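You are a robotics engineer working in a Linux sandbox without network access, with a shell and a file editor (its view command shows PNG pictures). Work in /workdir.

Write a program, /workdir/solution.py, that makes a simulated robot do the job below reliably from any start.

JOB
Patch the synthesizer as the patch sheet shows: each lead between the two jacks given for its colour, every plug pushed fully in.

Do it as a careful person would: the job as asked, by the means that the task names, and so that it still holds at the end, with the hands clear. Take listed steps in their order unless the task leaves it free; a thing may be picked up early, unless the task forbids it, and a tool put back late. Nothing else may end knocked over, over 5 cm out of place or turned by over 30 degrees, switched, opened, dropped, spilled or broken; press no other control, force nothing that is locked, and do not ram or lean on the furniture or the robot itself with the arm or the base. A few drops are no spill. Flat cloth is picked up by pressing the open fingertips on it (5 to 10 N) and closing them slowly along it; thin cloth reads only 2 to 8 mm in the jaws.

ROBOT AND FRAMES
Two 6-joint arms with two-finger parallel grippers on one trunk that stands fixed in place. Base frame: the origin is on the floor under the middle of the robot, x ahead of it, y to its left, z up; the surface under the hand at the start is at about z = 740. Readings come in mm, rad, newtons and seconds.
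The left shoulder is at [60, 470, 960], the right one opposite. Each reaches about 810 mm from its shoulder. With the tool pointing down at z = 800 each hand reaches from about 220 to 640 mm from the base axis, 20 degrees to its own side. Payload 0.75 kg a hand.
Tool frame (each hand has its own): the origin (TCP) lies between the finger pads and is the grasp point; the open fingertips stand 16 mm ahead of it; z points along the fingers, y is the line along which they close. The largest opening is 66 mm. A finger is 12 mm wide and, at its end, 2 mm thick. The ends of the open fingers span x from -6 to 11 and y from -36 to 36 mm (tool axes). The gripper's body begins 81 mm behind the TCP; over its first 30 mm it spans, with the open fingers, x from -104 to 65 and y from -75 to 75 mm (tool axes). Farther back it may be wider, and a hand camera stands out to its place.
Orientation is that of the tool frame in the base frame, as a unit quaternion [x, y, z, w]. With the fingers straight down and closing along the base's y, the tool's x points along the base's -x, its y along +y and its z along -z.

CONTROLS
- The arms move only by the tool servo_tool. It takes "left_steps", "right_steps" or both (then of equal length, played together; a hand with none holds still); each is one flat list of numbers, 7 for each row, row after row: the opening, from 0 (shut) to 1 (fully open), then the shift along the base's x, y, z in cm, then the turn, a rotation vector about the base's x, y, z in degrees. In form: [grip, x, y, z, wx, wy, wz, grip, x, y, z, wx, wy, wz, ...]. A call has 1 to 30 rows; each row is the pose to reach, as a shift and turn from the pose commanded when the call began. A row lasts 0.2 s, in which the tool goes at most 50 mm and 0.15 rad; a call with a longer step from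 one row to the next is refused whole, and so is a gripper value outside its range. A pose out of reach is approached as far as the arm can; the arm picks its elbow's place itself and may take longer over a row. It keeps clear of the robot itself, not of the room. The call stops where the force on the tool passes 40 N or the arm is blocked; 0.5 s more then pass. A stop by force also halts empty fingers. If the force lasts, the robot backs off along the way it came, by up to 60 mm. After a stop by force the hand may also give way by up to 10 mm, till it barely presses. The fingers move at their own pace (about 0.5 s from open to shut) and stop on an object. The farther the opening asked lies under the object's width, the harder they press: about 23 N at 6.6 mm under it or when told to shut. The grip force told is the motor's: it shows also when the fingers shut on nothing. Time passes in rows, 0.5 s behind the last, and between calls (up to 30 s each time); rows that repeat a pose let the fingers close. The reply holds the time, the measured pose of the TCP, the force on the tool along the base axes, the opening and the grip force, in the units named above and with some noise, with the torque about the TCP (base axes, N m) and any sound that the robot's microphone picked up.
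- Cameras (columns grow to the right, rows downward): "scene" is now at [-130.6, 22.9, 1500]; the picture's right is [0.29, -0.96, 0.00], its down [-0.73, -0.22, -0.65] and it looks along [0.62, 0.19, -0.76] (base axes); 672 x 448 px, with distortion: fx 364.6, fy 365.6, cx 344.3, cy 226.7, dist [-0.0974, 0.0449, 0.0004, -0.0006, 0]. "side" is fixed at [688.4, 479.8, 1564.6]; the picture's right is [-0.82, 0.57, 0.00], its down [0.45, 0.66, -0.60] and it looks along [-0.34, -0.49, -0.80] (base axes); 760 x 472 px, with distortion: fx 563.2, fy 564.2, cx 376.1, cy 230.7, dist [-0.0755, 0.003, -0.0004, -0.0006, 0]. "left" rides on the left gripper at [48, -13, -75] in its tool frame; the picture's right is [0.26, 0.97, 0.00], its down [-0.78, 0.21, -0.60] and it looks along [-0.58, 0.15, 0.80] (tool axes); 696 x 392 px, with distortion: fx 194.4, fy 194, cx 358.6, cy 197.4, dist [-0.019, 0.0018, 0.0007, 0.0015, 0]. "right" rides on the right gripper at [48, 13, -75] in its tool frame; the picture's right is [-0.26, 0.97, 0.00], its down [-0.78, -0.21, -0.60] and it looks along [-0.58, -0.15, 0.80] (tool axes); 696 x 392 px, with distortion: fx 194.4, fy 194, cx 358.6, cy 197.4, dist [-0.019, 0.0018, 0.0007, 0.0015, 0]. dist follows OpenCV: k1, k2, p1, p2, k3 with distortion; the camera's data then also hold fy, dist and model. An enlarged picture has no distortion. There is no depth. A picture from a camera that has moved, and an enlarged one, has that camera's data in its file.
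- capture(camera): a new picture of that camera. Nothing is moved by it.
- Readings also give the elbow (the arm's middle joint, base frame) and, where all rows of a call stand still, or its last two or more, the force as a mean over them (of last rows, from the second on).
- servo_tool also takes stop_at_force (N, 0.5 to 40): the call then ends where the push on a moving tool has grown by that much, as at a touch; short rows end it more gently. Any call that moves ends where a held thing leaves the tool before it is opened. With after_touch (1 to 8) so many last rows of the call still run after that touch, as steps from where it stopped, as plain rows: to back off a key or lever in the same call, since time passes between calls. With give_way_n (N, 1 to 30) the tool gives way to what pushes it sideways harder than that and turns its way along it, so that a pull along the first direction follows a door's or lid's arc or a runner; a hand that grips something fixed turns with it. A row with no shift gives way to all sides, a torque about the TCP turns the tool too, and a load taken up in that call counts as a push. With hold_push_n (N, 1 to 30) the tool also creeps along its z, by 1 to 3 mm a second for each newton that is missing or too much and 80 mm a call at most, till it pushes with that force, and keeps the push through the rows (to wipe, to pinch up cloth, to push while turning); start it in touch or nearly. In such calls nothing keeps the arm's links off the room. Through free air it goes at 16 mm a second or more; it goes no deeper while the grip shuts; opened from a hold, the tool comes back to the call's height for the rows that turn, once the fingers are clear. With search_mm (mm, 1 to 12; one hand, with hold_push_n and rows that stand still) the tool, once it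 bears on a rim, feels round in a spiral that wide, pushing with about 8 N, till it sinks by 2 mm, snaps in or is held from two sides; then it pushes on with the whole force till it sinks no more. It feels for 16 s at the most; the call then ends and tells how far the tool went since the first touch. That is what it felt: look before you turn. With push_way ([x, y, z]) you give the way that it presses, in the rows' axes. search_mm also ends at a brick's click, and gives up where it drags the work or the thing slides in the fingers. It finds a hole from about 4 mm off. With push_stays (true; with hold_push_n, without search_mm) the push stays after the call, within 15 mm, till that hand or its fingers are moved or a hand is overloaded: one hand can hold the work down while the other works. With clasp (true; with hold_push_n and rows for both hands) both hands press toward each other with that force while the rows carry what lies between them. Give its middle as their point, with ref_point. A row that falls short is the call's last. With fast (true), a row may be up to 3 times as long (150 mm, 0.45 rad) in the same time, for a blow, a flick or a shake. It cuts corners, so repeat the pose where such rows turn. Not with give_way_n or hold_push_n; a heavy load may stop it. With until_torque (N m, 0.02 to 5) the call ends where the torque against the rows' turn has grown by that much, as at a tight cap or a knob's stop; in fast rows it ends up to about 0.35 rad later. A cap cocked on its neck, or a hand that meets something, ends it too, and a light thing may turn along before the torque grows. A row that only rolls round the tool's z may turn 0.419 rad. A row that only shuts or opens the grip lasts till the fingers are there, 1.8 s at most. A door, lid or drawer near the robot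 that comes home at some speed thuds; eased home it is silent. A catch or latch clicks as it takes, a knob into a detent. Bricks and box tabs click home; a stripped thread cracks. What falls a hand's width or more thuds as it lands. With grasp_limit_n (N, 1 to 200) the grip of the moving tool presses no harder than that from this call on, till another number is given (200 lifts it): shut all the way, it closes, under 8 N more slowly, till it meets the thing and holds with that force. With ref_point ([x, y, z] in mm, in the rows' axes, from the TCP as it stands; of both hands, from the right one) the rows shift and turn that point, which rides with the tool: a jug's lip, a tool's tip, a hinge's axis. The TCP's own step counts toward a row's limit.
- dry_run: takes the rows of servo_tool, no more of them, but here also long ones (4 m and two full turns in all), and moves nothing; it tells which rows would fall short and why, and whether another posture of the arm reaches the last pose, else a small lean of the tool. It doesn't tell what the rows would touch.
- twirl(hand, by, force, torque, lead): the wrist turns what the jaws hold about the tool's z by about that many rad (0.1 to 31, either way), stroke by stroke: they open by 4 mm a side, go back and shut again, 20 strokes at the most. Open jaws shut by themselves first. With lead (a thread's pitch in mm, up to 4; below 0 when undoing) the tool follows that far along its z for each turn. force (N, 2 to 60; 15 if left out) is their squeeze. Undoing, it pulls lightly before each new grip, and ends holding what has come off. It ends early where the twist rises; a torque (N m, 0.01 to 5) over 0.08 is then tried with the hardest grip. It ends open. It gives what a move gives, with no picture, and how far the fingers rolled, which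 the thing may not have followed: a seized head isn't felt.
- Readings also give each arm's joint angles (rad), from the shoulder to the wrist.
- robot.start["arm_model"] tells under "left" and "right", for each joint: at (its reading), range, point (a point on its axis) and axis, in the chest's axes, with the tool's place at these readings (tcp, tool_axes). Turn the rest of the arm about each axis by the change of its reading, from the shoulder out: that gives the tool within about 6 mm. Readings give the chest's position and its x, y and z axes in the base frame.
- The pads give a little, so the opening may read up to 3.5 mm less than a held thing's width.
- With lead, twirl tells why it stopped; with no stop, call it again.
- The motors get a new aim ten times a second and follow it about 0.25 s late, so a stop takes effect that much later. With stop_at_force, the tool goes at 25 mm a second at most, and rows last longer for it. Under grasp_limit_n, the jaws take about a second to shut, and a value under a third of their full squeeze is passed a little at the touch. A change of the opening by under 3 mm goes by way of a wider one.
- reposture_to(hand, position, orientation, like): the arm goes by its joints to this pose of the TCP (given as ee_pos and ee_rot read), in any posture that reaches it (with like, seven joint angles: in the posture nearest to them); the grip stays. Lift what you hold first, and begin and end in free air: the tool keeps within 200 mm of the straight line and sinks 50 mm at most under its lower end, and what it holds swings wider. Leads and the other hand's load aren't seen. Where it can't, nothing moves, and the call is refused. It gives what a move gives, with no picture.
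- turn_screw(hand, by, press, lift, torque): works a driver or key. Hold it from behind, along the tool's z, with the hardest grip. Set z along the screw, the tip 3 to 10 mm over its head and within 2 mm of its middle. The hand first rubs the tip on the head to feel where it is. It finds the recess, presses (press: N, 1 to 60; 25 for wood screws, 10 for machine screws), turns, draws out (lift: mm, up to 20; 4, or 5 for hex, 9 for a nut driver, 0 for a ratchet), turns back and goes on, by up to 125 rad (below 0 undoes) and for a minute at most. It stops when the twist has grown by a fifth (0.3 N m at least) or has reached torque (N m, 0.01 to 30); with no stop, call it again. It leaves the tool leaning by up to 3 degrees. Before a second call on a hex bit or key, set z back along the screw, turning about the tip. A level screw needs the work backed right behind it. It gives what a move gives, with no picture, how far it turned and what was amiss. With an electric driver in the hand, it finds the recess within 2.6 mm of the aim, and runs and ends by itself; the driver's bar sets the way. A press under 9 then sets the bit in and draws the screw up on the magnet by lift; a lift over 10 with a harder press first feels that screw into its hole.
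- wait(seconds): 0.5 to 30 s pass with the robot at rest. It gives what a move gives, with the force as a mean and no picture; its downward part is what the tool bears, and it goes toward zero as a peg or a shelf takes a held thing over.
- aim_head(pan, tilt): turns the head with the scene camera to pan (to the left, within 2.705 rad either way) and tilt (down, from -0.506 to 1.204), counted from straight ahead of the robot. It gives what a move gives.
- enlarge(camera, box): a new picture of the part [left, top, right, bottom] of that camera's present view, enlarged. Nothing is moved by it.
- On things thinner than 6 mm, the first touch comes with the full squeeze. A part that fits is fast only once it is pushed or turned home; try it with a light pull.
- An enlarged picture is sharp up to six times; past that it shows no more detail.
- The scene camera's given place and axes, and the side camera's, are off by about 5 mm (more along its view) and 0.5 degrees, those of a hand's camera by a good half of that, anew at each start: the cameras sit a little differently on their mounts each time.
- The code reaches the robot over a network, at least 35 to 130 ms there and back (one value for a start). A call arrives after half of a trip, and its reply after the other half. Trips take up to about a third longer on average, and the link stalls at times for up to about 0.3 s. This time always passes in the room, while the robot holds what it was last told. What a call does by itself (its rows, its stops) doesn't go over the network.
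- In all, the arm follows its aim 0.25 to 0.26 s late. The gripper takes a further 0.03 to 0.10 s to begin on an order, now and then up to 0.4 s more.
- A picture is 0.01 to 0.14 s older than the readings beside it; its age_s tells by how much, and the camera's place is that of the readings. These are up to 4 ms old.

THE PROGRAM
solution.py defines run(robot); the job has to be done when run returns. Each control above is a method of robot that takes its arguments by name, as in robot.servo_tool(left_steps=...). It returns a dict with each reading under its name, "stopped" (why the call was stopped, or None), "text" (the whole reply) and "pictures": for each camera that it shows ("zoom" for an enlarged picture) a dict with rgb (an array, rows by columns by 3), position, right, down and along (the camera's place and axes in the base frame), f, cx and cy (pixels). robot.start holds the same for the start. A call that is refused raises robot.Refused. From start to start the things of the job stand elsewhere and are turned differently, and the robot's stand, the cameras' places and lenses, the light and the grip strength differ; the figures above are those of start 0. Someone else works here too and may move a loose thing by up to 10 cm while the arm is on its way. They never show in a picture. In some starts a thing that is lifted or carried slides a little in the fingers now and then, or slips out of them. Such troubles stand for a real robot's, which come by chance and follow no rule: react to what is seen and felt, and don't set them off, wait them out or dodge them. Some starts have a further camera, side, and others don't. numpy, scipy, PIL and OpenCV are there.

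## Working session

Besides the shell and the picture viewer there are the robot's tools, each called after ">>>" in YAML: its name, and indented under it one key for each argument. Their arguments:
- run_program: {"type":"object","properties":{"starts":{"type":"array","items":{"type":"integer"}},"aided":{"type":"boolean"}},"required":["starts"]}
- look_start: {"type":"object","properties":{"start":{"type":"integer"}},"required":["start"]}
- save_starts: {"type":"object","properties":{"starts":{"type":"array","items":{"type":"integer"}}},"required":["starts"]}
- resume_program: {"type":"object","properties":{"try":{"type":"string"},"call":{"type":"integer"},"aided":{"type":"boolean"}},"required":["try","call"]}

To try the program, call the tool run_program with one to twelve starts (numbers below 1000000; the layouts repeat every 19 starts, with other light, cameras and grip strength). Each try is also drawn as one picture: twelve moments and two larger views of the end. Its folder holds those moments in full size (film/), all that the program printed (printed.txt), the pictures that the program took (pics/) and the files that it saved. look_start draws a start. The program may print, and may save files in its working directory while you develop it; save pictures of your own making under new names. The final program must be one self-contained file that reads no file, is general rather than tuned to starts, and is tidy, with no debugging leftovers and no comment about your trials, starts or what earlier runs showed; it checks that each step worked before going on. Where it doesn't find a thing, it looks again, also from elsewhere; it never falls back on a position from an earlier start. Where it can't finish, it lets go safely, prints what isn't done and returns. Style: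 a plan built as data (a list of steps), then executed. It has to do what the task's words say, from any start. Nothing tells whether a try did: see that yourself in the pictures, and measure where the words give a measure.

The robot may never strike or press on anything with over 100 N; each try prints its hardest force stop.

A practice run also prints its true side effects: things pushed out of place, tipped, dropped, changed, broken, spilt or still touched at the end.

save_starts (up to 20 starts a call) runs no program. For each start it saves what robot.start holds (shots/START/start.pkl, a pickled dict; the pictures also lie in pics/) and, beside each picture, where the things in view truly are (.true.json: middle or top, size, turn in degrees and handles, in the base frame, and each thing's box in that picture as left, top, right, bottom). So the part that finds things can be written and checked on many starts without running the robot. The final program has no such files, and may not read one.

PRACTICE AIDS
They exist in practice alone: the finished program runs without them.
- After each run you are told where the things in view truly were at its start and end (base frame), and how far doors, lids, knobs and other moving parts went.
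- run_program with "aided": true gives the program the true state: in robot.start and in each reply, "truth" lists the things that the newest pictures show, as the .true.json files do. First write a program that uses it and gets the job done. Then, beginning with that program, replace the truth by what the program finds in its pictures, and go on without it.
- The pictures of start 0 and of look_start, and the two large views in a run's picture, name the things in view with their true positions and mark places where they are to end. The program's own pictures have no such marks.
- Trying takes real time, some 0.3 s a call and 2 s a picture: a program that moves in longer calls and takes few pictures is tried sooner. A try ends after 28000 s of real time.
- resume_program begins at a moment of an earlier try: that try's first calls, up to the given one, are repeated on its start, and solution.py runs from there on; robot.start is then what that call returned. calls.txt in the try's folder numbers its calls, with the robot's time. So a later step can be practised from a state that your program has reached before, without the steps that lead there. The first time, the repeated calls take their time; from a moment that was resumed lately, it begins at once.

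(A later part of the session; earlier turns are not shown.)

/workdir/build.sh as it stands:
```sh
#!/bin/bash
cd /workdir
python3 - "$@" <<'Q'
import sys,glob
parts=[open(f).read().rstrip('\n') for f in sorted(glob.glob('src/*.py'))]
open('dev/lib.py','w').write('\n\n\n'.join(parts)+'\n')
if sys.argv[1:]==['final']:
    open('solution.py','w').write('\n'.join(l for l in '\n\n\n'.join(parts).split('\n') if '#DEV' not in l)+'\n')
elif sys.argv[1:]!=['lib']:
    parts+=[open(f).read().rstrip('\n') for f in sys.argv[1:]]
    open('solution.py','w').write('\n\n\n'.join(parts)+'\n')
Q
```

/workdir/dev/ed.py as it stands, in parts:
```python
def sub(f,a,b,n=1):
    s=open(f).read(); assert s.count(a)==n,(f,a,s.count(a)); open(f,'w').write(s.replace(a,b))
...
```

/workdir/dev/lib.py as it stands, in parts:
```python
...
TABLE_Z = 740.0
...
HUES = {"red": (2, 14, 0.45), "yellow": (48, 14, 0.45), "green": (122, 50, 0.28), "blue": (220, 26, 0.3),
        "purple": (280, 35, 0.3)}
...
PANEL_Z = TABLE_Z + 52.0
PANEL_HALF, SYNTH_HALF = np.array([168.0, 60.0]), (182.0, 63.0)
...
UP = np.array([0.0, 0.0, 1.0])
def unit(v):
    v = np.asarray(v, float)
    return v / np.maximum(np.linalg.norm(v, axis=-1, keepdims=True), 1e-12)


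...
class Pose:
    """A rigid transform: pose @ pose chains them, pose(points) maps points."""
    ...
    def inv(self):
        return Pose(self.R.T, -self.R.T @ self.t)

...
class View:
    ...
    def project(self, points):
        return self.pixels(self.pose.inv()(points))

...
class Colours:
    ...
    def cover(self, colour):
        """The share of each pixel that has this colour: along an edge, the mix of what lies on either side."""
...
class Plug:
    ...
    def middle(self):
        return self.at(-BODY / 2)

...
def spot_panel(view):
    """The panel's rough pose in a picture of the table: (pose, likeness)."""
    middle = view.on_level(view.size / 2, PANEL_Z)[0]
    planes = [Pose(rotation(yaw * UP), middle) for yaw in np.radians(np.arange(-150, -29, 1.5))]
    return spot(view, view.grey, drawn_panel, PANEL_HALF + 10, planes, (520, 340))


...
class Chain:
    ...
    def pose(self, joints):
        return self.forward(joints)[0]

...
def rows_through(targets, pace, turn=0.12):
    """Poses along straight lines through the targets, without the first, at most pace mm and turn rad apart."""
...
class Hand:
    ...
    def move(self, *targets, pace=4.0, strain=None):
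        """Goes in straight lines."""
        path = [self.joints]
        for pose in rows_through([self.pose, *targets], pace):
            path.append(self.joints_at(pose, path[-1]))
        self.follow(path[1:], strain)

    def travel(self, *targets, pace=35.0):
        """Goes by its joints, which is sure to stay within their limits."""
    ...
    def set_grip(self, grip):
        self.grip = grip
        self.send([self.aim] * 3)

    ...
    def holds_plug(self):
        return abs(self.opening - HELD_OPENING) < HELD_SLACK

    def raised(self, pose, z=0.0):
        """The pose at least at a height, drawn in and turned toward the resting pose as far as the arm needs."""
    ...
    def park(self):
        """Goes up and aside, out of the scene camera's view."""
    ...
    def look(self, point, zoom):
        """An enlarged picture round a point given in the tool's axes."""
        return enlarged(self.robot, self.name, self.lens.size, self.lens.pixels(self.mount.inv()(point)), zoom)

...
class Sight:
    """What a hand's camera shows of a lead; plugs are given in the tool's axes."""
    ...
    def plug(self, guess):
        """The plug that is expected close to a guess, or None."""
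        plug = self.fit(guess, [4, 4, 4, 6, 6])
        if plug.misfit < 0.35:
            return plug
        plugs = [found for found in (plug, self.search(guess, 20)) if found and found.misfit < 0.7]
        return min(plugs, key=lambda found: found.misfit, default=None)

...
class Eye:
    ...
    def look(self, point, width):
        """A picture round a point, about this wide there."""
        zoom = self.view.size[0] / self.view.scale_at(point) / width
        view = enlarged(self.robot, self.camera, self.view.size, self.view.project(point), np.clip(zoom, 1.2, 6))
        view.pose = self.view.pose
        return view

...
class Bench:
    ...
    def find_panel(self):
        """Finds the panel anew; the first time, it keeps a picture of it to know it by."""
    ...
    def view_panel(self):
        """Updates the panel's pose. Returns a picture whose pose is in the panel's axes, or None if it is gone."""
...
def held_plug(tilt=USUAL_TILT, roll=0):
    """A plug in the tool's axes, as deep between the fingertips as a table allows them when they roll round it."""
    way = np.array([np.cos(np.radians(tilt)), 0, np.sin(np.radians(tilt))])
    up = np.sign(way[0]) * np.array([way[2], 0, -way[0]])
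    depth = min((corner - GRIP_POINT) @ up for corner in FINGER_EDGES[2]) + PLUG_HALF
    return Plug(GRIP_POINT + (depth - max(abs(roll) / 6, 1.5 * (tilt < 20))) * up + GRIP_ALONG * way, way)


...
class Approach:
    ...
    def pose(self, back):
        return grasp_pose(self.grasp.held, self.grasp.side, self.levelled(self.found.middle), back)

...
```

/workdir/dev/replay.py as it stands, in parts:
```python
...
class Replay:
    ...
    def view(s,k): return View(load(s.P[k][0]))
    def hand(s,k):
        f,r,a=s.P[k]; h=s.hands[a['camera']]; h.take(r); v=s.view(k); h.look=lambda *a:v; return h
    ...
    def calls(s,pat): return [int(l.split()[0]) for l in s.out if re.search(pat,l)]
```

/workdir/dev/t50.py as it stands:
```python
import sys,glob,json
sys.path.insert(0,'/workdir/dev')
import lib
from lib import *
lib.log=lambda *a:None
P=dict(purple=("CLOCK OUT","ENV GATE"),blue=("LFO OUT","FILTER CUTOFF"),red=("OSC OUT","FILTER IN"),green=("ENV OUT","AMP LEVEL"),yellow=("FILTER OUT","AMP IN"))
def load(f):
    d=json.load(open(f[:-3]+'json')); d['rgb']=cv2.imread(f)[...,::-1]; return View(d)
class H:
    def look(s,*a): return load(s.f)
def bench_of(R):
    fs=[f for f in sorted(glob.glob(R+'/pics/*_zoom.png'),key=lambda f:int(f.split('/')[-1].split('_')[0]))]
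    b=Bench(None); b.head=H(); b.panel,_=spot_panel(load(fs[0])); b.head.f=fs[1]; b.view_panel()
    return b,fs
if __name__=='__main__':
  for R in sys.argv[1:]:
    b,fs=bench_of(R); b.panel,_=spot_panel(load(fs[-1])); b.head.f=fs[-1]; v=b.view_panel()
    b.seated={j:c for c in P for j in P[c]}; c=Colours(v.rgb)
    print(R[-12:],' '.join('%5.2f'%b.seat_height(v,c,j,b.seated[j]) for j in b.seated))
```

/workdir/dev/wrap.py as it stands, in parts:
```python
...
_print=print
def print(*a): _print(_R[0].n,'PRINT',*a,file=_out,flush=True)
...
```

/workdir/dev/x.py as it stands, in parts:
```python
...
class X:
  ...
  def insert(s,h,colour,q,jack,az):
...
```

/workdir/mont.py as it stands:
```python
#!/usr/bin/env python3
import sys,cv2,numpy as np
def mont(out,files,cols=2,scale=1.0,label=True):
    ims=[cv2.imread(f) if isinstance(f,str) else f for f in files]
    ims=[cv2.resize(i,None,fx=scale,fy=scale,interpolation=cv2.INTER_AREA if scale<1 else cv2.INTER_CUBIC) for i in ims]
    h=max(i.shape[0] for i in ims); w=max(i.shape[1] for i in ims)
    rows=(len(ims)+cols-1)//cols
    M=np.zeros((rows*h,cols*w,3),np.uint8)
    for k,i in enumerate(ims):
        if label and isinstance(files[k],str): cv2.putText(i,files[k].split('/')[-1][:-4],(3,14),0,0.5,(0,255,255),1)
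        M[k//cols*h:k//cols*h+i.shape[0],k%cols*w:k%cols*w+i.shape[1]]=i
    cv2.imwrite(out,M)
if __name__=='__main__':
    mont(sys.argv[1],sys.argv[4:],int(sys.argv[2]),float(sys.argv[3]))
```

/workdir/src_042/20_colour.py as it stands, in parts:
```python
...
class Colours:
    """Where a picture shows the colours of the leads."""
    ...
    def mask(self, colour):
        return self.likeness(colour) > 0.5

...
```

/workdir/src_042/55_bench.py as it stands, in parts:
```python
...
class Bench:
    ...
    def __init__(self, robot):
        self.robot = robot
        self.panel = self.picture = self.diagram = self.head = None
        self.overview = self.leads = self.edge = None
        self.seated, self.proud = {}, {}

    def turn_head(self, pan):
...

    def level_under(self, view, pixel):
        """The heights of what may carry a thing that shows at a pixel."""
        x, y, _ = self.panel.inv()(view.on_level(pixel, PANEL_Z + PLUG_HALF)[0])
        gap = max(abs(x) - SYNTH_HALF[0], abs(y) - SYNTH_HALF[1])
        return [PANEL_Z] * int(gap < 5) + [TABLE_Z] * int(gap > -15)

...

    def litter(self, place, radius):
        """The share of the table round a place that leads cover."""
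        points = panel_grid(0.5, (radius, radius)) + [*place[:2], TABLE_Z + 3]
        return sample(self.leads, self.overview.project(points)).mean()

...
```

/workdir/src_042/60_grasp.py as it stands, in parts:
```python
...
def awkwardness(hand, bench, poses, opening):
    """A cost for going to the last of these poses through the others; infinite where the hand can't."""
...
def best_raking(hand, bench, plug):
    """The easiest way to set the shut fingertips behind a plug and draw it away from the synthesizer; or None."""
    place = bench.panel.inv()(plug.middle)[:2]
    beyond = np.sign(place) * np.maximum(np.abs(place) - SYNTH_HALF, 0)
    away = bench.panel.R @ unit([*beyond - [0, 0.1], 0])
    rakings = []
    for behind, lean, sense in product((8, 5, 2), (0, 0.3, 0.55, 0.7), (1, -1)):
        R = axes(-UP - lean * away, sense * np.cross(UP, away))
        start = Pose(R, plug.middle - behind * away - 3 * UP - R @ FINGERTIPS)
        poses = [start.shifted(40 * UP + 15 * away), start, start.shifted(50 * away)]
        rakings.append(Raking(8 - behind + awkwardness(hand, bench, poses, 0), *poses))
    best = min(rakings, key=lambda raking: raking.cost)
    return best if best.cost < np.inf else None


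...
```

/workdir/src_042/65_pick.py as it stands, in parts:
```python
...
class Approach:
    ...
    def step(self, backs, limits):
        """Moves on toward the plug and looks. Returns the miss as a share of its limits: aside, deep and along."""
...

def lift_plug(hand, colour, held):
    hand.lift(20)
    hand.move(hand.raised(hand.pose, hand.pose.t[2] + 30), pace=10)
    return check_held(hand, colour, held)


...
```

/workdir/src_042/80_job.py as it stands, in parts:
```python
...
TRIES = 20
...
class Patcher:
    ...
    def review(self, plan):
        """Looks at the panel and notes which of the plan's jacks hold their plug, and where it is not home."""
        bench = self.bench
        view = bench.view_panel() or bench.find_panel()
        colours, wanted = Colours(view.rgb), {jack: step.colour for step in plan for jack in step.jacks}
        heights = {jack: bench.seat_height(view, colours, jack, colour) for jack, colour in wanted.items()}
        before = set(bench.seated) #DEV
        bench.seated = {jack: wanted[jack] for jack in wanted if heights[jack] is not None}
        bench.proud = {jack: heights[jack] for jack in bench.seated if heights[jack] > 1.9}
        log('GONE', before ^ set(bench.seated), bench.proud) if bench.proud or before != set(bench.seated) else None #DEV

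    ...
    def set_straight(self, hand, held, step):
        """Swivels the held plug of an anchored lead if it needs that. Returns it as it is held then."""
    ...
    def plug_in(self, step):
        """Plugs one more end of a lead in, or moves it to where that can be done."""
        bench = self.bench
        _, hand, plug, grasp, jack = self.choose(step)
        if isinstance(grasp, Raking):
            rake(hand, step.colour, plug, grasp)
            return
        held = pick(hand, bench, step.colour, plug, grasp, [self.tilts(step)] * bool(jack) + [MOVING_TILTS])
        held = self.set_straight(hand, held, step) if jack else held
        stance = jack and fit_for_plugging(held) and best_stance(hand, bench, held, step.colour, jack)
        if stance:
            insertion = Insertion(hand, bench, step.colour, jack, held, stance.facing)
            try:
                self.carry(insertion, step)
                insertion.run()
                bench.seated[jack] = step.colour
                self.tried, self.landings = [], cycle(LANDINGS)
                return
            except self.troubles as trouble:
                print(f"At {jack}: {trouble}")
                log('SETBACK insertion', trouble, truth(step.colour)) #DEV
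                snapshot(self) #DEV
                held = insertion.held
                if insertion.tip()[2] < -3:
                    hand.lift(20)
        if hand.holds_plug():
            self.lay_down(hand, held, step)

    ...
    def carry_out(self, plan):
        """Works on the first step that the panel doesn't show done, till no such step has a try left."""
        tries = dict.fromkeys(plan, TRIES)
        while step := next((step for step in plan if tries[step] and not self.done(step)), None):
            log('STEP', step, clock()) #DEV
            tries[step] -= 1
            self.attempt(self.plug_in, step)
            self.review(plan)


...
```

```bash
cd /workdir && cat > dev/track.py <<'E'
import sys; sys.path.insert(0,'/workdir/dev')
from t50 import *
for R in sys.argv[1:]:
    b,fs=bench_of(R); calls=[l.split()[0] for l in open(R+'/calls.txt') if 'enlarge' in l]
    v0=load(fs[1]); last=b.panel; out=[]
    for n,f in zip(calls,fs):
        d=json.load(open(f[:-3]+'json'))
        if np.linalg.norm(np.array(d['position'])-v0.pose.t)<5 and abs(d['f']/v0.focal[0]-1)<0.08:
            b.head.f=f
            if b.view_panel() is None:
                b.panel,_=spot_panel(load(f)); b.view_panel()
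            ends=np.linalg.norm(b.panel([[-182,0,0],[0,0,0],[182,0,0]])-last([[-182,0,0],[0,0,0],[182,0,0]]),axis=1)
            out.append(n+(f'[{f.split("/")[-1][:3]} {(b.panel.t-last.t)[:2].round()} ends {ends.round()}]' if ends.max()>2 else '')); last=b.panel
    print(R,' '.join(out))
E
python3 dev/track.py runs/044_start213 runs/044_start220 runs/044_start216 runs/044_start221 runs/042_start201 runs/042_start202 runs/03[24]_start{118,137,106,144}
```

```text
runs/044_start213 8 65 99 136 180 217 251 285 326 369 393[439 [-17.  -2.] ends [ 7. 17. 36.]] 397 434 468
runs/044_start220 8 45 62[076 [17. -6.] ends [ 9. 18. 38.]] 79 110[135 [13. -4.] ends [ 7. 13. 29.]] 163 198 234 268 304 337 374 408 432 472 506
runs/044_start216 8 68 114 135 155 193 227 251 301 391 427 460 487 539 572
runs/044_start221 8 64 98 134 172 196 222 261 303 339 373 397 435 469
runs/042_start201 8 62 144 193 230 263 299 332 370 404 432 468 501
runs/042_start202 8 64 98 144 178 203 331 357 390 426 463 487 525 563
runs/034_start118 8 156 189 238 269 298 329 358 378[423 [-18.  -1.] ends [ 7. 18. 39.]] 382 399 431 466 485[534 [ 5. -4.] ends [ 3.  6. 14.]] 499 536 643[697 [-3. -2.] ends [3. 3. 4.]] 657 679 698 720 747 857 872 887 940
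runs/034_start137 8 49 78 109 138 169 198 218[254 [-18.  -1.] ends [ 7. 18. 38.]] 222 254 282 301[342 [ 4. -3.] ends [ 3.  6. 12.]] 417 529 561 594
runs/032_start106 8 42 83 112 143 172 203 231 250 281 341 382 412
runs/034_start144 8 42[054 [ 1. -0.] ends [1. 1. 2.]] 74 103 134 163 194 222 241 273 303 343 471 510
```

```bash
cd /workdir && cat > dev/mkpull.sh <<'E'
#!/bin/bash
# mkpull.sh RUN 'list of panel-frame points (z above table)'
cd /workdir
cat > dev/body_pull.py <<Q
h=min(p.hands,key=lambda h:h.pose.t[2]); h.aim_known=True; h.grip=0; P0=b.panel
loc=lambda: P0.inv()(h.pose.t)+[0,0,52]
_print('from',loc(),h.opening)
ts=[h.pose]+[Pose(h.pose.R,P0(np.array(q)-[0,0,52])) for q in $2]
try:
    for i,t in enumerate(rows_through(ts,${3:-25})):
        h.travel(h.raised(t),pace=${4:-20}); _print(loc().round(),h.force.round(),round(h.opening,1),end=' | ')
        if i%2: b.head.look(P0([np.sign(P0.inv()(ts[0].t)[0])*200,-100,30]),520)
    Sight(h,'red',held_plug().middle,3)
except Setback as e: _print(e)
b.head.look(P0([np.sign(P0.inv()(ts[0].t)[0])*200,-100,30]),520)
if h.holds_plug(): h.set_grip(30)
h.park(); b.view_panel() or b.find_panel()
E3=[[-182,0,0],[0,0,0],[182,0,0]]
_print('MOVED',np.linalg.norm(b.panel(E3)-P0(E3),axis=1).round())
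Q
./build.sh lib; python3 dev/resume2.py $1 "x" dev/body_pull.py
E
chmod +x dev/mkpull.sh; dev/mkpull.sh 044_start220 '[(480,-130,50)]'
```

```text
(no output)
```

>>> resume_program:
  try: "044_start220"
  call: 40

```text
start 220: the program ran to its end; ended at 85 s after 21 calls; force stops 0; side effects: none; picture: runs/046_start220/film.png
truly, at the start (base frame, mm): red patch lead middle [359.0, 189.0, 742.0]; red plug middle [319.0, 275.0, 745.0], turned 11.0 degrees; red plug middle [362.0, 283.0, 745.0], turned 11.0 degrees; blue patch lead middle [246.0, 179.0, 742.0]; blue plug middle [236.0, 273.0, 745.0], turned -7.0 degrees; blue plug middle [280.0, 268.0, 745.0], turned -7.0 degrees; yellow patch lead middle [288.0, 54.0, 742.0]; yellow plug middle [355.0, -11.0, 745.0], turned -148.0 degrees; yellow plug middle [318.0, -35.0, 745.0], turned -148.0 degrees; green patch lead middle [640.0, -173.0, 742.0]; green plug middle [552.0, -207.0, 745.0], turned 98.0 degrees; green plug middle [546.0, -164.0, 745.0], turned 98.0 degrees; purple patch lead middle [370.0, -94.0, 742.0]; purple plug middle [370.0, -188.0, 745.0], turned 167.0 degrees; purple plug middle [327.0, -178.0, 745.0], turned 167.0 degrees; amp knob middle [506.0, -41.0, 799.0], turned to 135.0 degrees (shut 0.0, open 270.0)
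truly, at the end (base frame, mm): red patch lead middle [359.0, 189.0, 742.0]; red plug middle [319.0, 275.0, 745.0], turned 11.0 degrees; red plug middle [362.0, 283.0, 745.0], turned 11.0 degrees; blue patch lead middle [246.0, 179.0, 742.0]; blue plug middle [236.0, 273.0, 745.0], turned -7.0 degrees; blue plug middle [280.0, 268.0, 745.0], turned -7.0 degrees; yellow patch lead middle [288.0, 54.0, 742.0]; yellow plug middle [355.0, -11.0, 745.0], turned -148.0 degrees; yellow plug middle [318.0, -35.0, 745.0], turned -148.0 degrees; green patch lead middle [640.0, -173.0, 742.0]; green plug middle [552.0, -207.0, 745.0], turned 98.0 degrees; green plug middle [546.0, -164.0, 745.0], turned 98.0 degrees; purple patch lead middle [361.0, -250.0, 747.0]; purple plug middle [466.0, -168.0, 746.0], turned -63.0 degrees; purple plug middle [337.0, -395.0, 749.0], turned 172.0 degrees; white knob middle [330.0, 438.0, 748.0], turned -90.0 degrees
truly, parts that move: amp knob turns from 0 (shut) to 270 (open) degrees: 135 at the start, 135 to 135 on the way, 135 at the end; lfo knob turns from 0 (shut) to 270 (open) degrees: 135 at the start, 135 to 135 on the way, 135 at the end; filter knob turns from 0 (shut) to 270 (open) degrees: 135 at the start, 135 to 135 on the way, 135 at the end; brown mailer left inner wall turns from 90 (shut) to 0 (open) degrees: 0 at the start, 0 to 0 on the way, 0 at the end; brown mailer left wall top turns from 90 (shut) to 0 (open) degrees: -0 at the start, -0 to -0 on the way, -0 at the end; brown mailer left outer wall turns from 90 (shut) to 0 (open) degrees: -0 at the start, -0 to -0 on the way, -0 at the end
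from [ 262.6 -127.7   62.2] 10.0
[ 283. -127.   70.] [ 3.  5. -3.] 10.0 | [ 308. -128.   66.] [ 4.  6. -3.] 10.0 | [ 331. -128.   64.] [ 4.  7. -4.] 10.0 | [ 357. -127.   63.] [ 3.  5. -2.] 10.0 | [ 383. -128.   61.] [ 3.  3. -2.] 10.0 | [ 406. -128.   60.] [ 2.  3. -2.] 10.0 | [ 429. -129.   58.] [ 2.  3. -0.] 10.0 | [ 453. -129.   57.] [ 2.  2. -3.] 10.0 | [ 478. -129.   56.] [ 3.  1. -1.] 10.0 | MOVED [0. 0. 0.]
```

```bash
cd /workdir && dev/mkpull.sh 044_start213 '[(480,-130,50)]'
```

```text
(no output)
```

>>> resume_program:
  try: "044_start213"
  call: 381

```text
start 213: the program ran to its end; ended at 612 s after 26 calls; force stops 0; side effects: none; picture: runs/047_start213/film.png
truly, at the start (base frame, mm): red patch lead middle [351.0, 23.0, 742.0]; red plug middle [325.0, 113.0, 745.0], turned 3.0 degrees; red plug middle [369.0, 115.0, 745.0], turned 3.0 degrees; blue patch lead middle [264.0, 129.0, 742.0]; blue plug middle [286.0, 221.0, 745.0], turned -27.0 degrees; blue plug middle [325.0, 201.0, 745.0], turned -27.0 degrees; yellow patch lead middle [389.0, -173.0, 742.0]; yellow plug middle [355.0, -261.0, 745.0], turned 146.0 degrees; yellow plug middle [319.0, -236.0, 745.0], turned 146.0 degrees; green patch lead middle [539.0, -247.0, 742.0]; green plug middle [474.0, -316.0, 745.0], turned 123.0 degrees; green plug middle [450.0, -279.0, 745.0], turned 123.0 degrees; purple patch lead middle [217.0, -181.0, 742.0]; purple plug middle [258.0, -265.0, 745.0], turned -167.0 degrees; purple plug middle [215.0, -275.0, 745.0], turned -167.0 degrees; amp knob middle [512.0, -200.0, 799.0], turned to 135.0 degrees (shut 0.0, open 270.0)
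truly, at the end (base frame, mm): red patch lead middle [498.0, -72.0, 825.0]; red plug middle [485.0, -123.0, 803.0], turned 88.0 degrees; red plug middle [469.0, -19.0, 803.0], turned 109.0 degrees; blue patch lead middle [501.0, -58.0, 835.0]; blue plug middle [479.0, -150.0, 803.0], turned 105.0 degrees; blue plug middle [481.0, 36.0, 803.0], turned 71.0 degrees; yellow patch lead middle [471.0, -163.0, 834.0]; yellow plug middle [473.0, -177.0, 803.0], turned 165.0 degrees; yellow plug middle [445.0, -128.0, 803.0], turned -174.0 degrees; green patch lead middle [386.0, -409.0, 745.0]; green plug middle [255.0, -482.0, 749.0], turned 120.0 degrees; green plug middle [388.0, -317.0, 746.0], turned 53.0 degrees; purple patch lead middle [528.0, 14.0, 872.0]; purple plug middle [497.0, -68.0, 803.0], turned 75.0 degrees; purple plug middle [493.0, 90.0, 803.0], turned 94.0 degrees; red knob middle [330.0, 390.0, 748.0], turned -90.0 degrees
truly, parts that move: amp knob turns from 0 (shut) to 270 (open) degrees: 135 at the start, 135 to 135 on the way, 135 at the end; lfo knob turns from 0 (shut) to 270 (open) degrees: 135 at the start, 135 to 135 on the way, 135 at the end; filter knob turns from 0 (shut) to 270 (open) degrees: 135 at the start, 135 to 135 on the way, 135 at the end; brown mailer left inner wall turns from 90 (shut) to 0 (open) degrees: 0 at the start, 0 to 0 on the way, 0 at the end; envelope knob turns from 0 (shut) to 270 (open) degrees: 135 at the start, 135 to 135 on the way, 135 at the end; clock knob turns from 0 (shut) to 270 (open) degrees: 135 at the start, 135 to 135 on the way, 135 at the end; brown mailer left wall top turns from 90 (shut) to 0 (open) degrees: -0 at the start, -0 to -0 on the way, -0 at the end; brown mailer left back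 ear turns from 90 (shut) to 0 (open) degrees: 0 at the start, 0 to 0 on the way, 0 at the end
from [260.6  42.4  70.8] 9.7
[277.  33.  79.] [ 4.  1. -1.] 9.7 | [295.  15.  72.] [ 4.  1. -2.] 9.7 | [313.   1.  70.] [ 4.  2. -2.] 9.7 | [334. -13.  68.] [ 4.  1. -1.] 9.7 | [350. -27.  67.] [ 4.  0. -2.] 9.7 | [368. -42.  65.] [ 4.  2. -2.] 9.7 | [385. -56.  65.] [ 6.  4. -3.] 9.7 | [408. -71.  62.] [ 3.  0. -1.] 9.7 | [424. -86.  60.] [ 3. -0. -1.] 9.7 | [442. -99.  59.] [ 3.  1. -2.] 9.7 | [ 460. -114.   58.] [ 3.  0. -1.] 9.7 | [ 479. -130.   54.] [ 2. -1. -2.] 9.7 | MOVED [0. 1. 2.]
```

```bash
cd /workdir && cat src/20_colour.py | grep -v '#DEV'; cat > dev/t51.py <<'E'
import sys; sys.path.insert(0,'/workdir/dev')
from t50 import *
from multiprocessing import Pool
def one(R):
    b,fs=bench_of(R); v=b.view_panel(); c=Colours(v.rgb)
    def outline(m):
        corners=list(product((-SYNTH_HALF[0]-m,SYNTH_HALF[0]+m),(-SYNTH_HALF[1]-m,SYNTH_HALF[1]),(TABLE_Z-PANEL_Z,0)))
        return cv2.fillConvexPoly(np.zeros(v.grey.shape,np.uint8),cv2.convexHull(v.project(corners).astype(np.int32)),1)>0
    ring=outline(6)&~outline(2)
    n=int(R.split('start')[1])
    return n%19,n,{k:(int((ring&c.mask(k)).sum()),int((outline(5)&c.mask(k)).sum())) for k in HUES if (outline(6)&c.mask(k)).any()}
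with Pool(8) as p:
    for r in sorted(p.map(one,sys.argv[1:]),key=lambda r:r[:2]): print(*r)
E
python3 dev/t51.py runs/032_start* runs/034_start* runs/042_start* runs/044_start*
```

```text
# ---------------------------------------------------------------- colours

def white_balanced(rgb):
    """The picture with the cast of its commonest near-grey taken out."""
    pixels = rgb[::4, ::4].reshape(-1, 3).astype(np.float32) + 1
    pixels = pixels[(pixels.max(1) < 250) & (pixels.mean(1) > 55)]
    casts = np.log(pixels[:, [0, 2]] / pixels[:, [1]])
    cast = np.array([0.05, -0.08])
    likely = np.exp(-((casts - cast) ** 2).sum(1) / 0.045)
    for width in (0.15, 0.1, 0.07, 0.05):
        weight = likely * np.exp(-((casts - cast) ** 2).sum(1) / (2 * width ** 2))
        cast = (weight @ casts + 1e-6 * cast) / (weight.sum() + 1e-6)
    return (rgb / np.exp([cast[0], 0, cast[1]])).astype(np.float32)


class Colours:
    """Where a picture shows the colours of the leads."""

    def __init__(self, rgb):
        self.rgb = white_balanced(rgb)
        smooth = cv2.GaussianBlur(self.rgb, (0, 0), 0.6)
        self.hue, saturation, value = cv2.split(cv2.cvtColor(smooth, cv2.COLOR_RGB2HSV))
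        self.saturation = saturation * value / (value + 5)

    def likeness(self, colour):
        """From 0 to 1, whatever the shade."""
        hue, width, least = HUES[colour]
        gap = (self.hue - hue + 180) % 360 - 180
        return np.clip(0.5 + (self.saturation * np.exp(-(gap / width) ** 4) - least) / 0.36, 0, 1)

    def mask(self, colour):
        return self.likeness(colour) > 0.5

    def leads(self, but=None, margin=1):
        """The pixels on or near any lead but that of one colour."""
        mask = np.any([self.mask(colour) for colour in HUES if colour != but], axis=0).astype(np.uint8)
        return cv2.dilate(mask, np.ones((2 * margin + 1,) * 2, np.uint8)) > 0

    def cover(self, colour):
        """The share of each pixel that has this colour: along an edge, the mix of what lies on either side."""
        likeness = self.likeness(colour)
        mask = (likeness > 0.5).astype(np.float32)
        disc = cv2.getStructuringElement(cv2.MORPH_ELLIPSE, (5, 5))
        inner, outer = cv2.erode(mask, disc), cv2.erode(1 - mask, disc)
        front, back = (cv2.GaussianBlur(self.rgb * weight[..., None], (0, 0), 1.6)
                       / (cv2.GaussianBlur(weight, (0, 0), 1.6)[..., None] + 1e-9)
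                       for weight in (inner + 1e-3 * mask, outer + 1e-3 * (1 - mask)))
        share = (((self.rgb - back) * (front - back)).sum(-1) + 60 * likeness) / (((front - back) ** 2).sum(-1) + 60)
        return cv2.GaussianBlur(np.clip(share, inner, 1 - outer).astype(np.float32), (0, 0), 0.5)
0 114 {'red': (162, 193), 'green': (133, 159)}
0 152 {'red': (147, 193), 'green': (131, 154)}
0 209 {'red': (160, 193), 'green': (112, 167)}
1 115 {'green': (181, 126)}
1 210 {'green': (186, 169)}
2 116 {}
2 211 {}
3 117 {}
3 212 {}
4 118 {'yellow': (119, 354), 'green': (75, 137)}
4 137 {'yellow': (116, 358), 'green': (78, 143)}
4 213 {'yellow': (114, 352), 'green': (77, 141)}
5 100 {'red': (197, 254)}
5 214 {'red': (219, 249)}
6 101 {}
6 215 {}
7 102 {'red': (239, 302)}
7 140 {'red': (257, 341)}
7 216 {'red': (237, 304)}
8 103 {'red': (208, 265)}
8 217 {'red': (169, 273)}
9 104 {}
9 218 {}
10 105 {}
10 200 {}
10 219 {}
11 106 {'red': (226, 166), 'purple': (74, 178)}
11 144 {'red': (211, 152), 'purple': (75, 177)}
11 201 {'red': (212, 153), 'purple': (82, 195)}
11 220 {'red': (224, 163), 'purple': (77, 188)}
12 107 {'red': (71, 95), 'blue': (191, 331)}
12 145 {'red': (72, 93), 'blue': (192, 345)}
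12 202 {'red': (73, 102), 'blue': (192, 348)}
12 221 {'red': (72, 102), 'blue': (174, 326)}
13 108 {'yellow': (156, 465)}
13 203 {'yellow': (178, 468)}
13 222 {'yellow': (173, 472)}
14 109 {}
14 204 {}
14 223 {}
15 110 {'red': (143, 164), 'yellow': (0, 1), 'green': (104, 133), 'blue': (196, 120)}
15 205 {'red': (139, 157), 'green': (97, 116), 'blue': (200, 127)}
16 111 {}
16 206 {}
17 112 {'red': (272, 164), 'green': (77, 88)}
17 207 {'red': (220, 169), 'green': (71, 84)}
18 113 {}
18 208 {}
```

```bash
cd /workdir && F=""; for r in 042_start209 042_start210 044_start214 044_start216 044_start217 044_start221 044_start222 042_start205 042_start207; do cp runs/$r/pics/008_zoom.png v/L$((${r##*start}%19)).png; F="$F v/L$((${r##*start}%19)).png"; done; python3 mont.py v/mtrap.png 3 0.95 $F
```

```text
(no output)
```

View /workdir/v/mtrap.png

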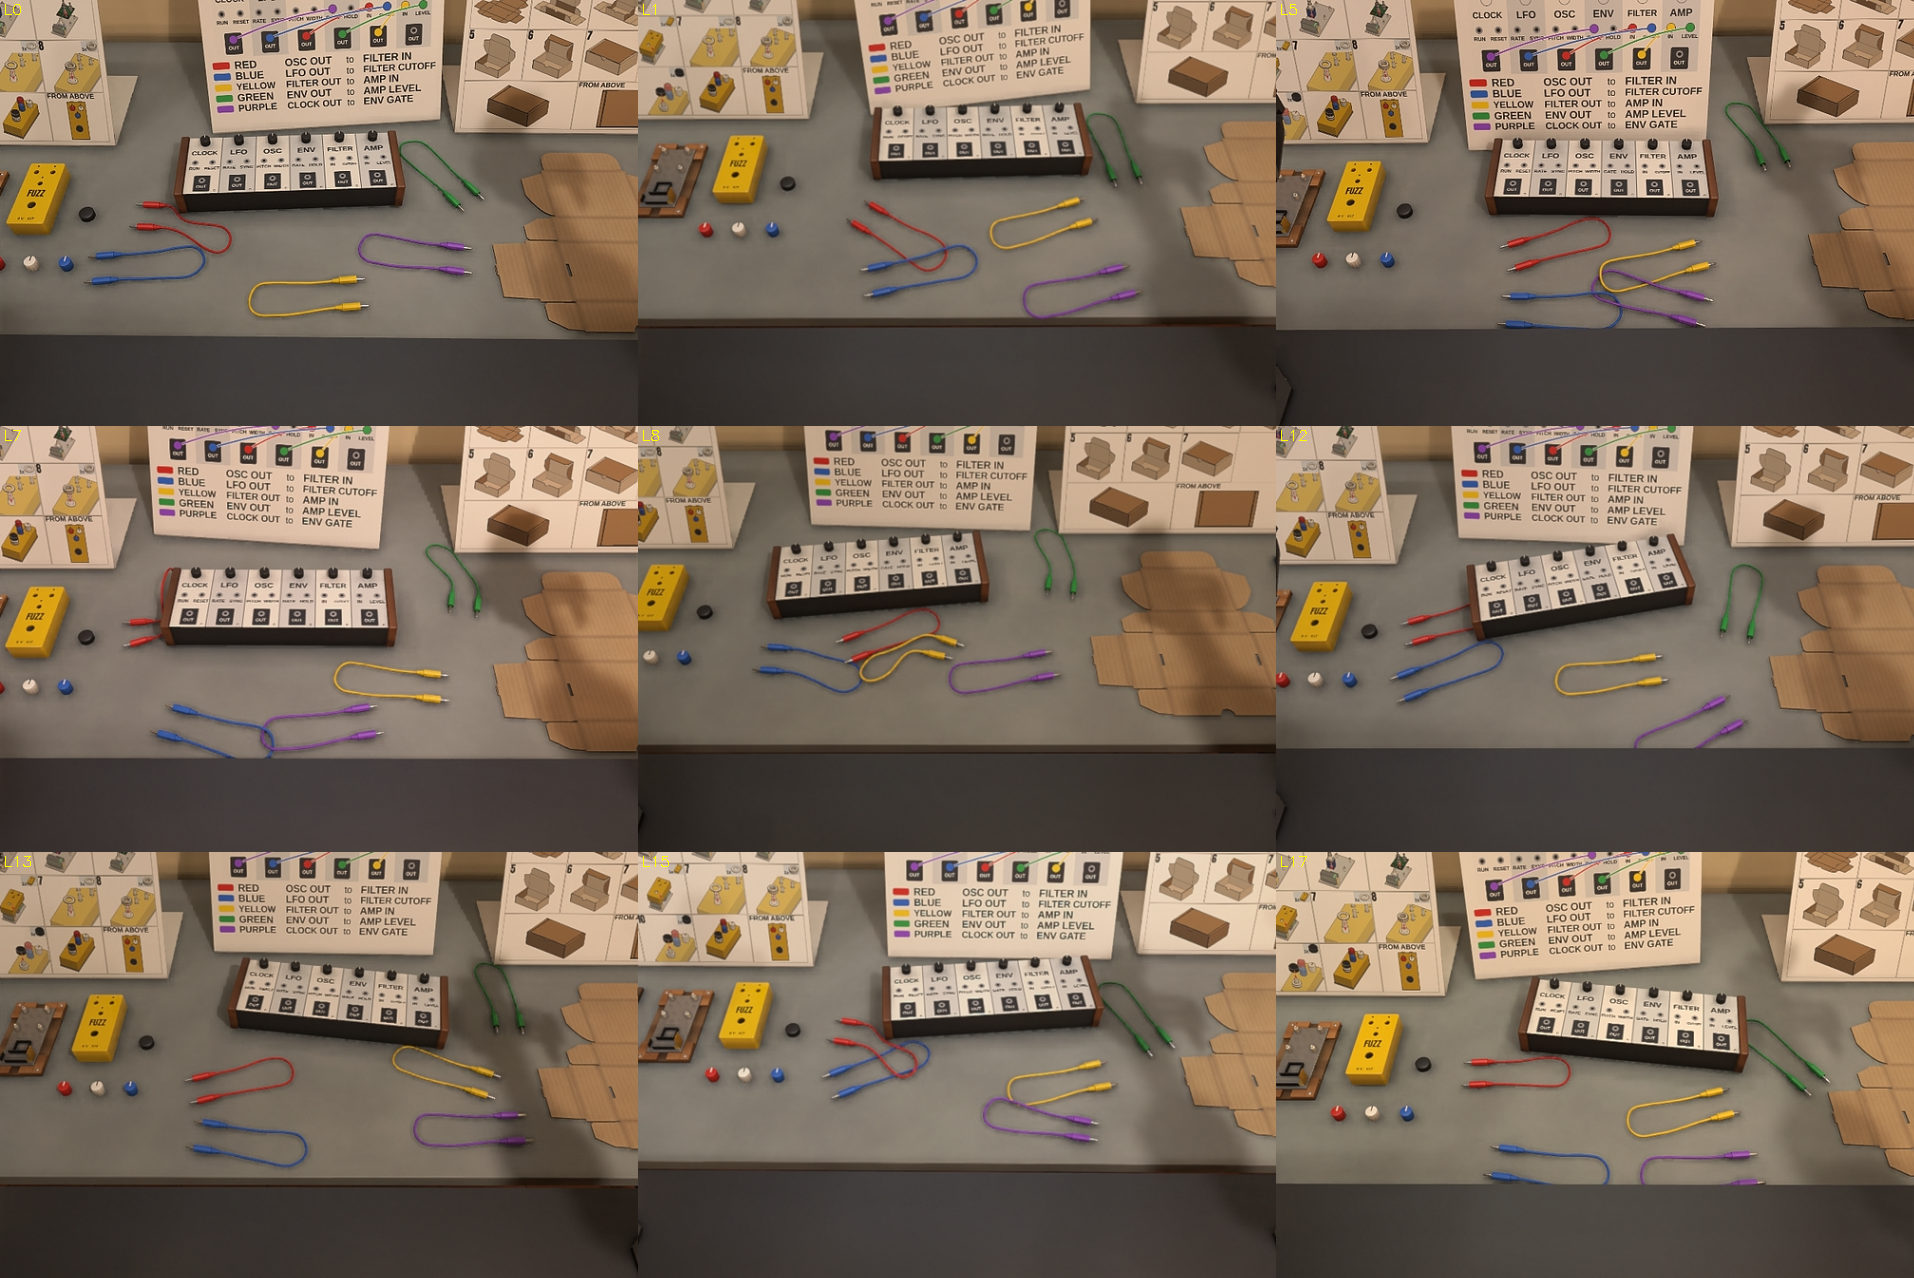

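```bash
cd /workdir && dev/mkpull.sh 044_start213 '[(260,-100,70),(240,-220,90),(240,-220,290)]'
```

```text
(no output)
```

>>> resume_program:
  try: "044_start213"
  call: 381

```text
start 213: the program ran to its end; ended at 623 s after 42 calls; force stops 0; side effects: none; picture: runs/048_start213/film.png
truly, at the start (base frame, mm): red patch lead middle [351.0, 23.0, 742.0]; red plug middle [325.0, 113.0, 745.0], turned 3.0 degrees; red plug middle [369.0, 115.0, 745.0], turned 3.0 degrees; blue patch lead middle [264.0, 129.0, 742.0]; blue plug middle [286.0, 221.0, 745.0], turned -27.0 degrees; blue plug middle [325.0, 201.0, 745.0], turned -27.0 degrees; yellow patch lead middle [389.0, -173.0, 742.0]; yellow plug middle [355.0, -261.0, 745.0], turned 146.0 degrees; yellow plug middle [319.0, -236.0, 745.0], turned 146.0 degrees; green patch lead middle [539.0, -247.0, 742.0]; green plug middle [474.0, -316.0, 745.0], turned 123.0 degrees; green plug middle [450.0, -279.0, 745.0], turned 123.0 degrees; purple patch lead middle [217.0, -181.0, 742.0]; purple plug middle [258.0, -265.0, 745.0], turned -167.0 degrees; purple plug middle [215.0, -275.0, 745.0], turned -167.0 degrees; amp knob middle [512.0, -200.0, 799.0], turned to 135.0 degrees (shut 0.0, open 270.0)
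truly, at the end (base frame, mm): red patch lead middle [462.0, -72.0, 824.0]; red plug middle [438.0, -119.0, 803.0], turned 76.0 degrees; red plug middle [445.0, -14.0, 803.0], turned 97.0 degrees; blue patch lead middle [467.0, -59.0, 835.0]; blue plug middle [426.0, -144.0, 803.0], turned 92.0 degrees; blue plug middle [468.0, 37.0, 803.0], turned 59.0 degrees; yellow patch lead middle [415.0, -155.0, 834.0]; yellow plug middle [414.0, -170.0, 803.0], turned 153.0 degrees; yellow plug middle [397.0, -115.0, 803.0], turned 174.0 degrees; green patch lead middle [302.0, -269.0, 746.0]; green plug middle [211.0, -187.0, 746.0], turned 48.0 degrees; green plug middle [293.0, -225.0, 746.0], turned 60.0 degrees; purple patch lead middle [509.0, 6.0, 872.0]; purple plug middle [462.0, -68.0, 803.0], turned 62.0 degrees; purple plug middle [492.0, 88.0, 803.0], turned 82.0 degrees; red knob middle [330.0, 390.0, 748.0], turned -90.0 degrees
truly, parts that move: amp knob turns from 0 (shut) to 270 (open) degrees: 135 at the start, 135 to 135 on the way, 135 at the end; brown mailer left inner wall turns from 90 (shut) to 0 (open) degrees: 0 at the start, 0 to 0 on the way, 0 at the end
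from [260.7  42.5  70.6] 9.8
[258.  24.  81.] [ 4.  1. -1.] 9.8 | [259.  -4.  76.] [ 4.  2. -1.] 9.8 | [258. -27.  76.] [ 3.  2. -2.] 9.8 | [260. -50.  75.] [ 4.  1. -1.] 9.8 | [259. -75.  74.] [ 4.  2. -2.] 9.8 | [259. -96.  76.] [ 6.  2. -2.] 9.8 | [ 252. -117.   82.] [ 9.  3. -2.] 9.8 | [ 250. -142.   86.] [ 9.  2. -3.] 9.8 | [ 245. -166.   89.] [12.  2. -2.] 9.8 | [ 241. -191.   92.] [10.  3. -2.] 9.8 | [ 239. -221.   94.] [ 2.  2. -2.] 9.8 | [ 240. -221.  115.] [-1.  0. -4.] 9.8 | [ 239. -218.  137.] [ 0.  0. -2.] 9.8 | [ 239. -218.  160.] [-0. -0. -3.] 9.8 | [ 238. -219.  181.] [ 1.  0. -3.] 9.8 | [ 236. -219.  203.] [ 0.  0. -3.] 9.8 | [ 237. -219.  227.] [ 0.  1. -2.] 9.8 | [ 237. -218.  250.] [-0. -1. -3.] 9.8 | [ 237. -218.  272.] [ 0.  0. -3.] 9.8 | [ 236. -218.  294.] [ 1.  1. -2.] 9.8 | MOVED [14. 33. 73.]
```

```bash
cd /workdir && dev/mkpull.sh 044_start220 '[(240,-220,90),(240,-220,290)]'
```

```text
(no output)
```

>>> resume_program:
  try: "044_start220"
  call: 40

```text
start 220: the program ran to its end; ended at 88 s after 27 calls; force stops 0; side effects: none; picture: runs/049_start220/film.png
truly, at the start (base frame, mm): red patch lead middle [359.0, 189.0, 742.0]; red plug middle [319.0, 275.0, 745.0], turned 11.0 degrees; red plug middle [362.0, 283.0, 745.0], turned 11.0 degrees; blue patch lead middle [246.0, 179.0, 742.0]; blue plug middle [236.0, 273.0, 745.0], turned -7.0 degrees; blue plug middle [280.0, 268.0, 745.0], turned -7.0 degrees; yellow patch lead middle [288.0, 54.0, 742.0]; yellow plug middle [355.0, -11.0, 745.0], turned -148.0 degrees; yellow plug middle [318.0, -35.0, 745.0], turned -148.0 degrees; green patch lead middle [640.0, -173.0, 742.0]; green plug middle [552.0, -207.0, 745.0], turned 98.0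 degrees; green plug middle [546.0, -164.0, 745.0], turned 98.0 degrees; purple patch lead middle [370.0, -94.0, 742.0]; purple plug middle [370.0, -188.0, 745.0], turned 167.0 degrees; purple plug middle [327.0, -178.0, 745.0], turned 167.0 degrees; amp knob middle [506.0, -41.0, 799.0], turned to 135.0 degrees (shut 0.0, open 270.0)
truly, at the end (base frame, mm): red patch lead middle [359.0, 189.0, 742.0]; red plug middle [319.0, 275.0, 745.0], turned 11.0 degrees; red plug middle [362.0, 283.0, 745.0], turned 11.0 degrees; blue patch lead middle [246.0, 179.0, 742.0]; blue plug middle [236.0, 273.0, 745.0], turned -7.0 degrees; blue plug middle [280.0, 268.0, 745.0], turned -7.0 degrees; yellow patch lead middle [288.0, 54.0, 742.0]; yellow plug middle [355.0, -11.0, 745.0], turned -148.0 degrees; yellow plug middle [318.0, -35.0, 746.0], turned -148.0 degrees; green patch lead middle [640.0, -173.0, 742.0]; green plug middle [552.0, -207.0, 745.0], turned 98.0 degrees; green plug middle [546.0, -164.0, 745.0], turned 98.0 degrees; purple patch lead middle [313.0, -97.0, 748.0]; purple plug middle [249.0, -147.0, 746.0], turned -20.0 degrees; purple plug middle [284.0, -146.0, 747.0], turned -118.0 degrees; white knob middle [330.0, 438.0, 748.0], turned -90.0 degrees
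truly, parts that move: amp knob turns from 0 (shut) to 270 (open) degrees: 135 at the start, 135 to 135 on the way, 135 at the end; brown mailer left inner wall turns from 90 (shut) to 0 (open) degrees: 0 at the start, 0 to 0 on the way, 0 at the end
from [ 262.6 -127.6   62.2] 9.9
[ 254. -148.   78.] [ 3.  4. -2.] 9.9 | [ 250. -173.   81.] [ 3.  4. -3.] 9.9 | [ 244. -195.   88.] [ 4.  4. -3.] 9.9 | [ 238. -216.   93.] [ 4.  5. -4.] 9.9 | [ 239. -219.  113.] [ 3.  0. -5.] 9.9 | [ 239. -222.  137.] [ 0. -0. -2.] 9.9 | [ 239. -221.  158.] [ 0. -0. -3.] 9.9 | [ 238. -220.  180.] [ 0.  0. -2.] 9.9 | [ 237. -219.  204.] [-1.  0. -3.] 9.9 | [ 236. -218.  225.] [ 0.  0. -3.] 9.9 | [ 236. -218.  249.] [-0. -1. -1.] 9.9 | [ 236. -218.  271.] [ 0.  0. -2.] 9.9 | [ 236. -219.  294.] [-1.  1. -2.] 9.9 | MOVED [0. 0. 0.]
```

```bash
cd /workdir && python3 - <<'E'
import sys; sys.path.insert(0,'dev')
from ed import sub
sub('src/55_bench.py','''        self.seated, self.proud = {}, {}
''','''        self.seated, self.proud, self.trapped = {}, {}, []
''',1)
sub('src/55_bench.py','''    def level_under(self, view, pixel):''','''    @staticmethod
    def runs_under(view, colours, colour):
        """Whether a lead passes out of sight at the synthesizer's outline and comes out again."""
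        (x, y), margin = SYNTH_HALF, 10
        corners = list(product((-x - margin, x + margin), (-y - margin, y), (TABLE_Z - PANEL_Z, 0)))
        outline = cv2.convexHull(view.project(corners).astype(np.int32))
        within = cv2.fillConvexPoly(np.zeros(view.grey.shape, np.uint8), outline, 1)
        pieces, _ = ndimage.label(within & colours.mask(colour))
        return (np.bincount(pieces.ravel())[1:] > 20).sum() > 1

    def level_under(self, view, pixel):''',1)
sub('src/55_bench.py','''    def litter(self, place, radius):
        """The share of the table round a place that leads cover."""''','''    def outward(self, place):
        """The way from the synthesizer's nearest side or corner to a place, seen from above."""
        place = self.panel.inv()(place)[:2]
        beyond = np.sign(place) * np.maximum(np.abs(place) - SYNTH_HALF, 0)
        return self.panel.R @ [*beyond - [0, 0.1], 0]

    def litter(self, place, radius):
        """The share of the table round a place that leads and other bright things cover."""''',1)
sub('src/60_grasp.py','''    place = bench.panel.inv()(plug.middle)[:2]
    beyond = np.sign(place) * np.maximum(np.abs(place) - SYNTH_HALF, 0)
    away = bench.panel.R @ unit([*beyond - [0, 0.1], 0])
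    rakings = []
''','''    away, rakings = unit(bench.outward(plug.middle)), []
''',1)
sub('src/65_pick.py','''def lift_plug(hand, colour, held):''','''def draw_out(hand, bench, plug):
    """Draws a held lead nearly level from under the synthesizer, unless that would drag it over other things."""
    outward = bench.outward(plug.middle)
    place = plug.middle - outward + 265 * unit(outward) + 70 * UP
    place[0] = max(place[0], bench.edge + 50)
    pose = hand.raised(Pose(hand.pose.R, place))
    log(' DRAW OUT', place, bench.litter(place, 90), awkwardness(hand, bench, [pose], 0)) #DEV
    if bench.litter(place, 90) < 0.01 and awkwardness(hand, bench, [pose], 0) < np.inf:
        hand.move(pose, pace=12)


def lift_plug(hand, colour, held):''',1)
sub('src/80_job.py','''        """Looks at the panel and notes which of the plan's jacks hold their plug, and where it is not home."""''','''        """Notes which of the plan's jacks hold their plug, where it is not home, and which leads are trapped."""''',1)
sub('src/80_job.py','''        log('GONE',''','''        bench.trapped = [colour for colour in HUES
                         if colour not in bench.seated.values() and bench.runs_under(view, colours, colour)]
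        log('GONE',''',1)
sub('src/80_job.py','''        held = self.set_straight(hand, held, step) if jack else held
''','''        if step.colour in bench.trapped:
            draw_out(hand, bench, plug)
        held = self.set_straight(hand, held, step) if jack else held
''',1)
sub('src/80_job.py','''        tries = dict.fromkeys(plan, TRIES)
''','''        tries = dict.fromkeys(plan, TRIES)
        self.review(plan)
''',1)
E
./build.sh lib
cat > dev/t52.py <<'E'
import sys; sys.path.insert(0,'/workdir/dev')
from t50 import *
from multiprocessing import Pool
def one(R):
    b,fs=bench_of(R); v=b.view_panel(); c=Colours(v.rgb)
    n=int(R.split('start')[1])
    return n%19,n,[k for k in HUES if b.runs_under(v,c,k)]
with Pool(8) as p:
    print(*[r for r in sorted(p.map(one,sys.argv[1:]),key=lambda r:r[:2]) if r[2]],sep='\n')
E
python3 dev/t52.py runs/032_start* runs/034_start* runs/042_start* runs/044_start*
```

```text
(4, 118, ['yellow', 'green'])
(4, 137, ['yellow', 'green'])
(4, 213, ['yellow', 'green'])
(7, 102, ['red'])
(7, 140, ['red'])
(7, 216, ['red'])
(11, 106, ['purple'])
(11, 144, ['purple'])
(11, 201, ['purple'])
(11, 220, ['purple'])
(12, 107, ['red'])
(12, 145, ['red'])
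(12, 202, ['red'])
(12, 221, ['red'])
(15, 110, ['green'])
(15, 205, ['green'])
(17, 112, ['green'])
(17, 207, ['green'])
```

```bash
cd /workdir && python3 - <<'E'
import sys; sys.path.insert(0,'dev')
from ed import sub
sub('src/65_pick.py','''    place[0] = max(place[0], bench.edge + 50)
''','''    place[0] = np.clip(place[0], bench.edge + 50, plug.middle[0])
''',1)
sub('src/65_pick.py','''        hand.move(pose, pace=12)
''','''        hand.travel(pose, pace=12)
''',1)
E
cat > dev/pics.py <<'E'
# pics.py RUN from to -> links v/cNNN.png for enlarge calls in the range
import sys,glob,shutil
R='runs/'+sys.argv[1]; a,b=map(int,sys.argv[2:4])
fs=sorted(glob.glob(R+'/pics/*_zoom.png'),key=lambda f:int(f.split('/')[-1].split('_')[0]))
calls=[int(l.split()[0]) for l in open(R+'/calls.txt') if 'enlarge' in l]
for n,f in zip(calls,fs):
    if a<=n<=b: shutil.copy(f,f'v/c{n}.png'); print(f'v/c{n}.png',end=' ')
E
awk '{printf "%s:%s:%s ", $1,$2,substr($4,1,3)} END{print ""}' runs/042_start202/calls.txt | cut -d' ' -f330-392; python3 mont.py v/m.png 4 0.68 $(python3 dev/pics.py 042_start202 247 358)
```

```text
330:509.6:ser 331:509.7:enl 332:511.7:enl 333:512.4:enl 334:518.0:ser 335:518.1:enl 336:520.1:ser 337:520.2:enl 338:522.4:ser 339:522.4:enl 340:524.0:ser 341:525.3:ser 342:526.9:ser 343:527.0:enl 344:528.7:ser 345:530.1:ser 346:535.5:ser 347:537.7:ser 348:539.1:ser 349:540.3:ser 350:541.2:ser 351:542.2:ser 352:543.2:ser 353:544.1:ser 354:545.1:ser 355:549.7:ser 356:550.5:rep 357:550.5:enl 358:552.5:enl 359:553.2:enl 360:558.5:ser 361:558.6:enl 362:560.6:ser 363:560.6:enl 364:563.0:ser 365:563.0:enl 366:564.6:ser 367:566.0:ser 368:567.5:ser 369:567.6:enl 370:571.9:ser 371:572.0:enl 372:577.2:ser 373:577.3:enl 374:578.8:ser 375:579.8:ser 376:581.0:ser 377:582.1:ser 378:583.1:ser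 379:584.0:ser 380:585.0:ser 381:586.0:ser 382:587.4:ser 383:588.9:ser 384:589.9:ser 385:590.9:ser 386:591.8:ser 387:592.8:ser 388:593.8:ser 389:597.7:ser 390:597.8:enl 391:599.8:enl 392:600.5:enl
```

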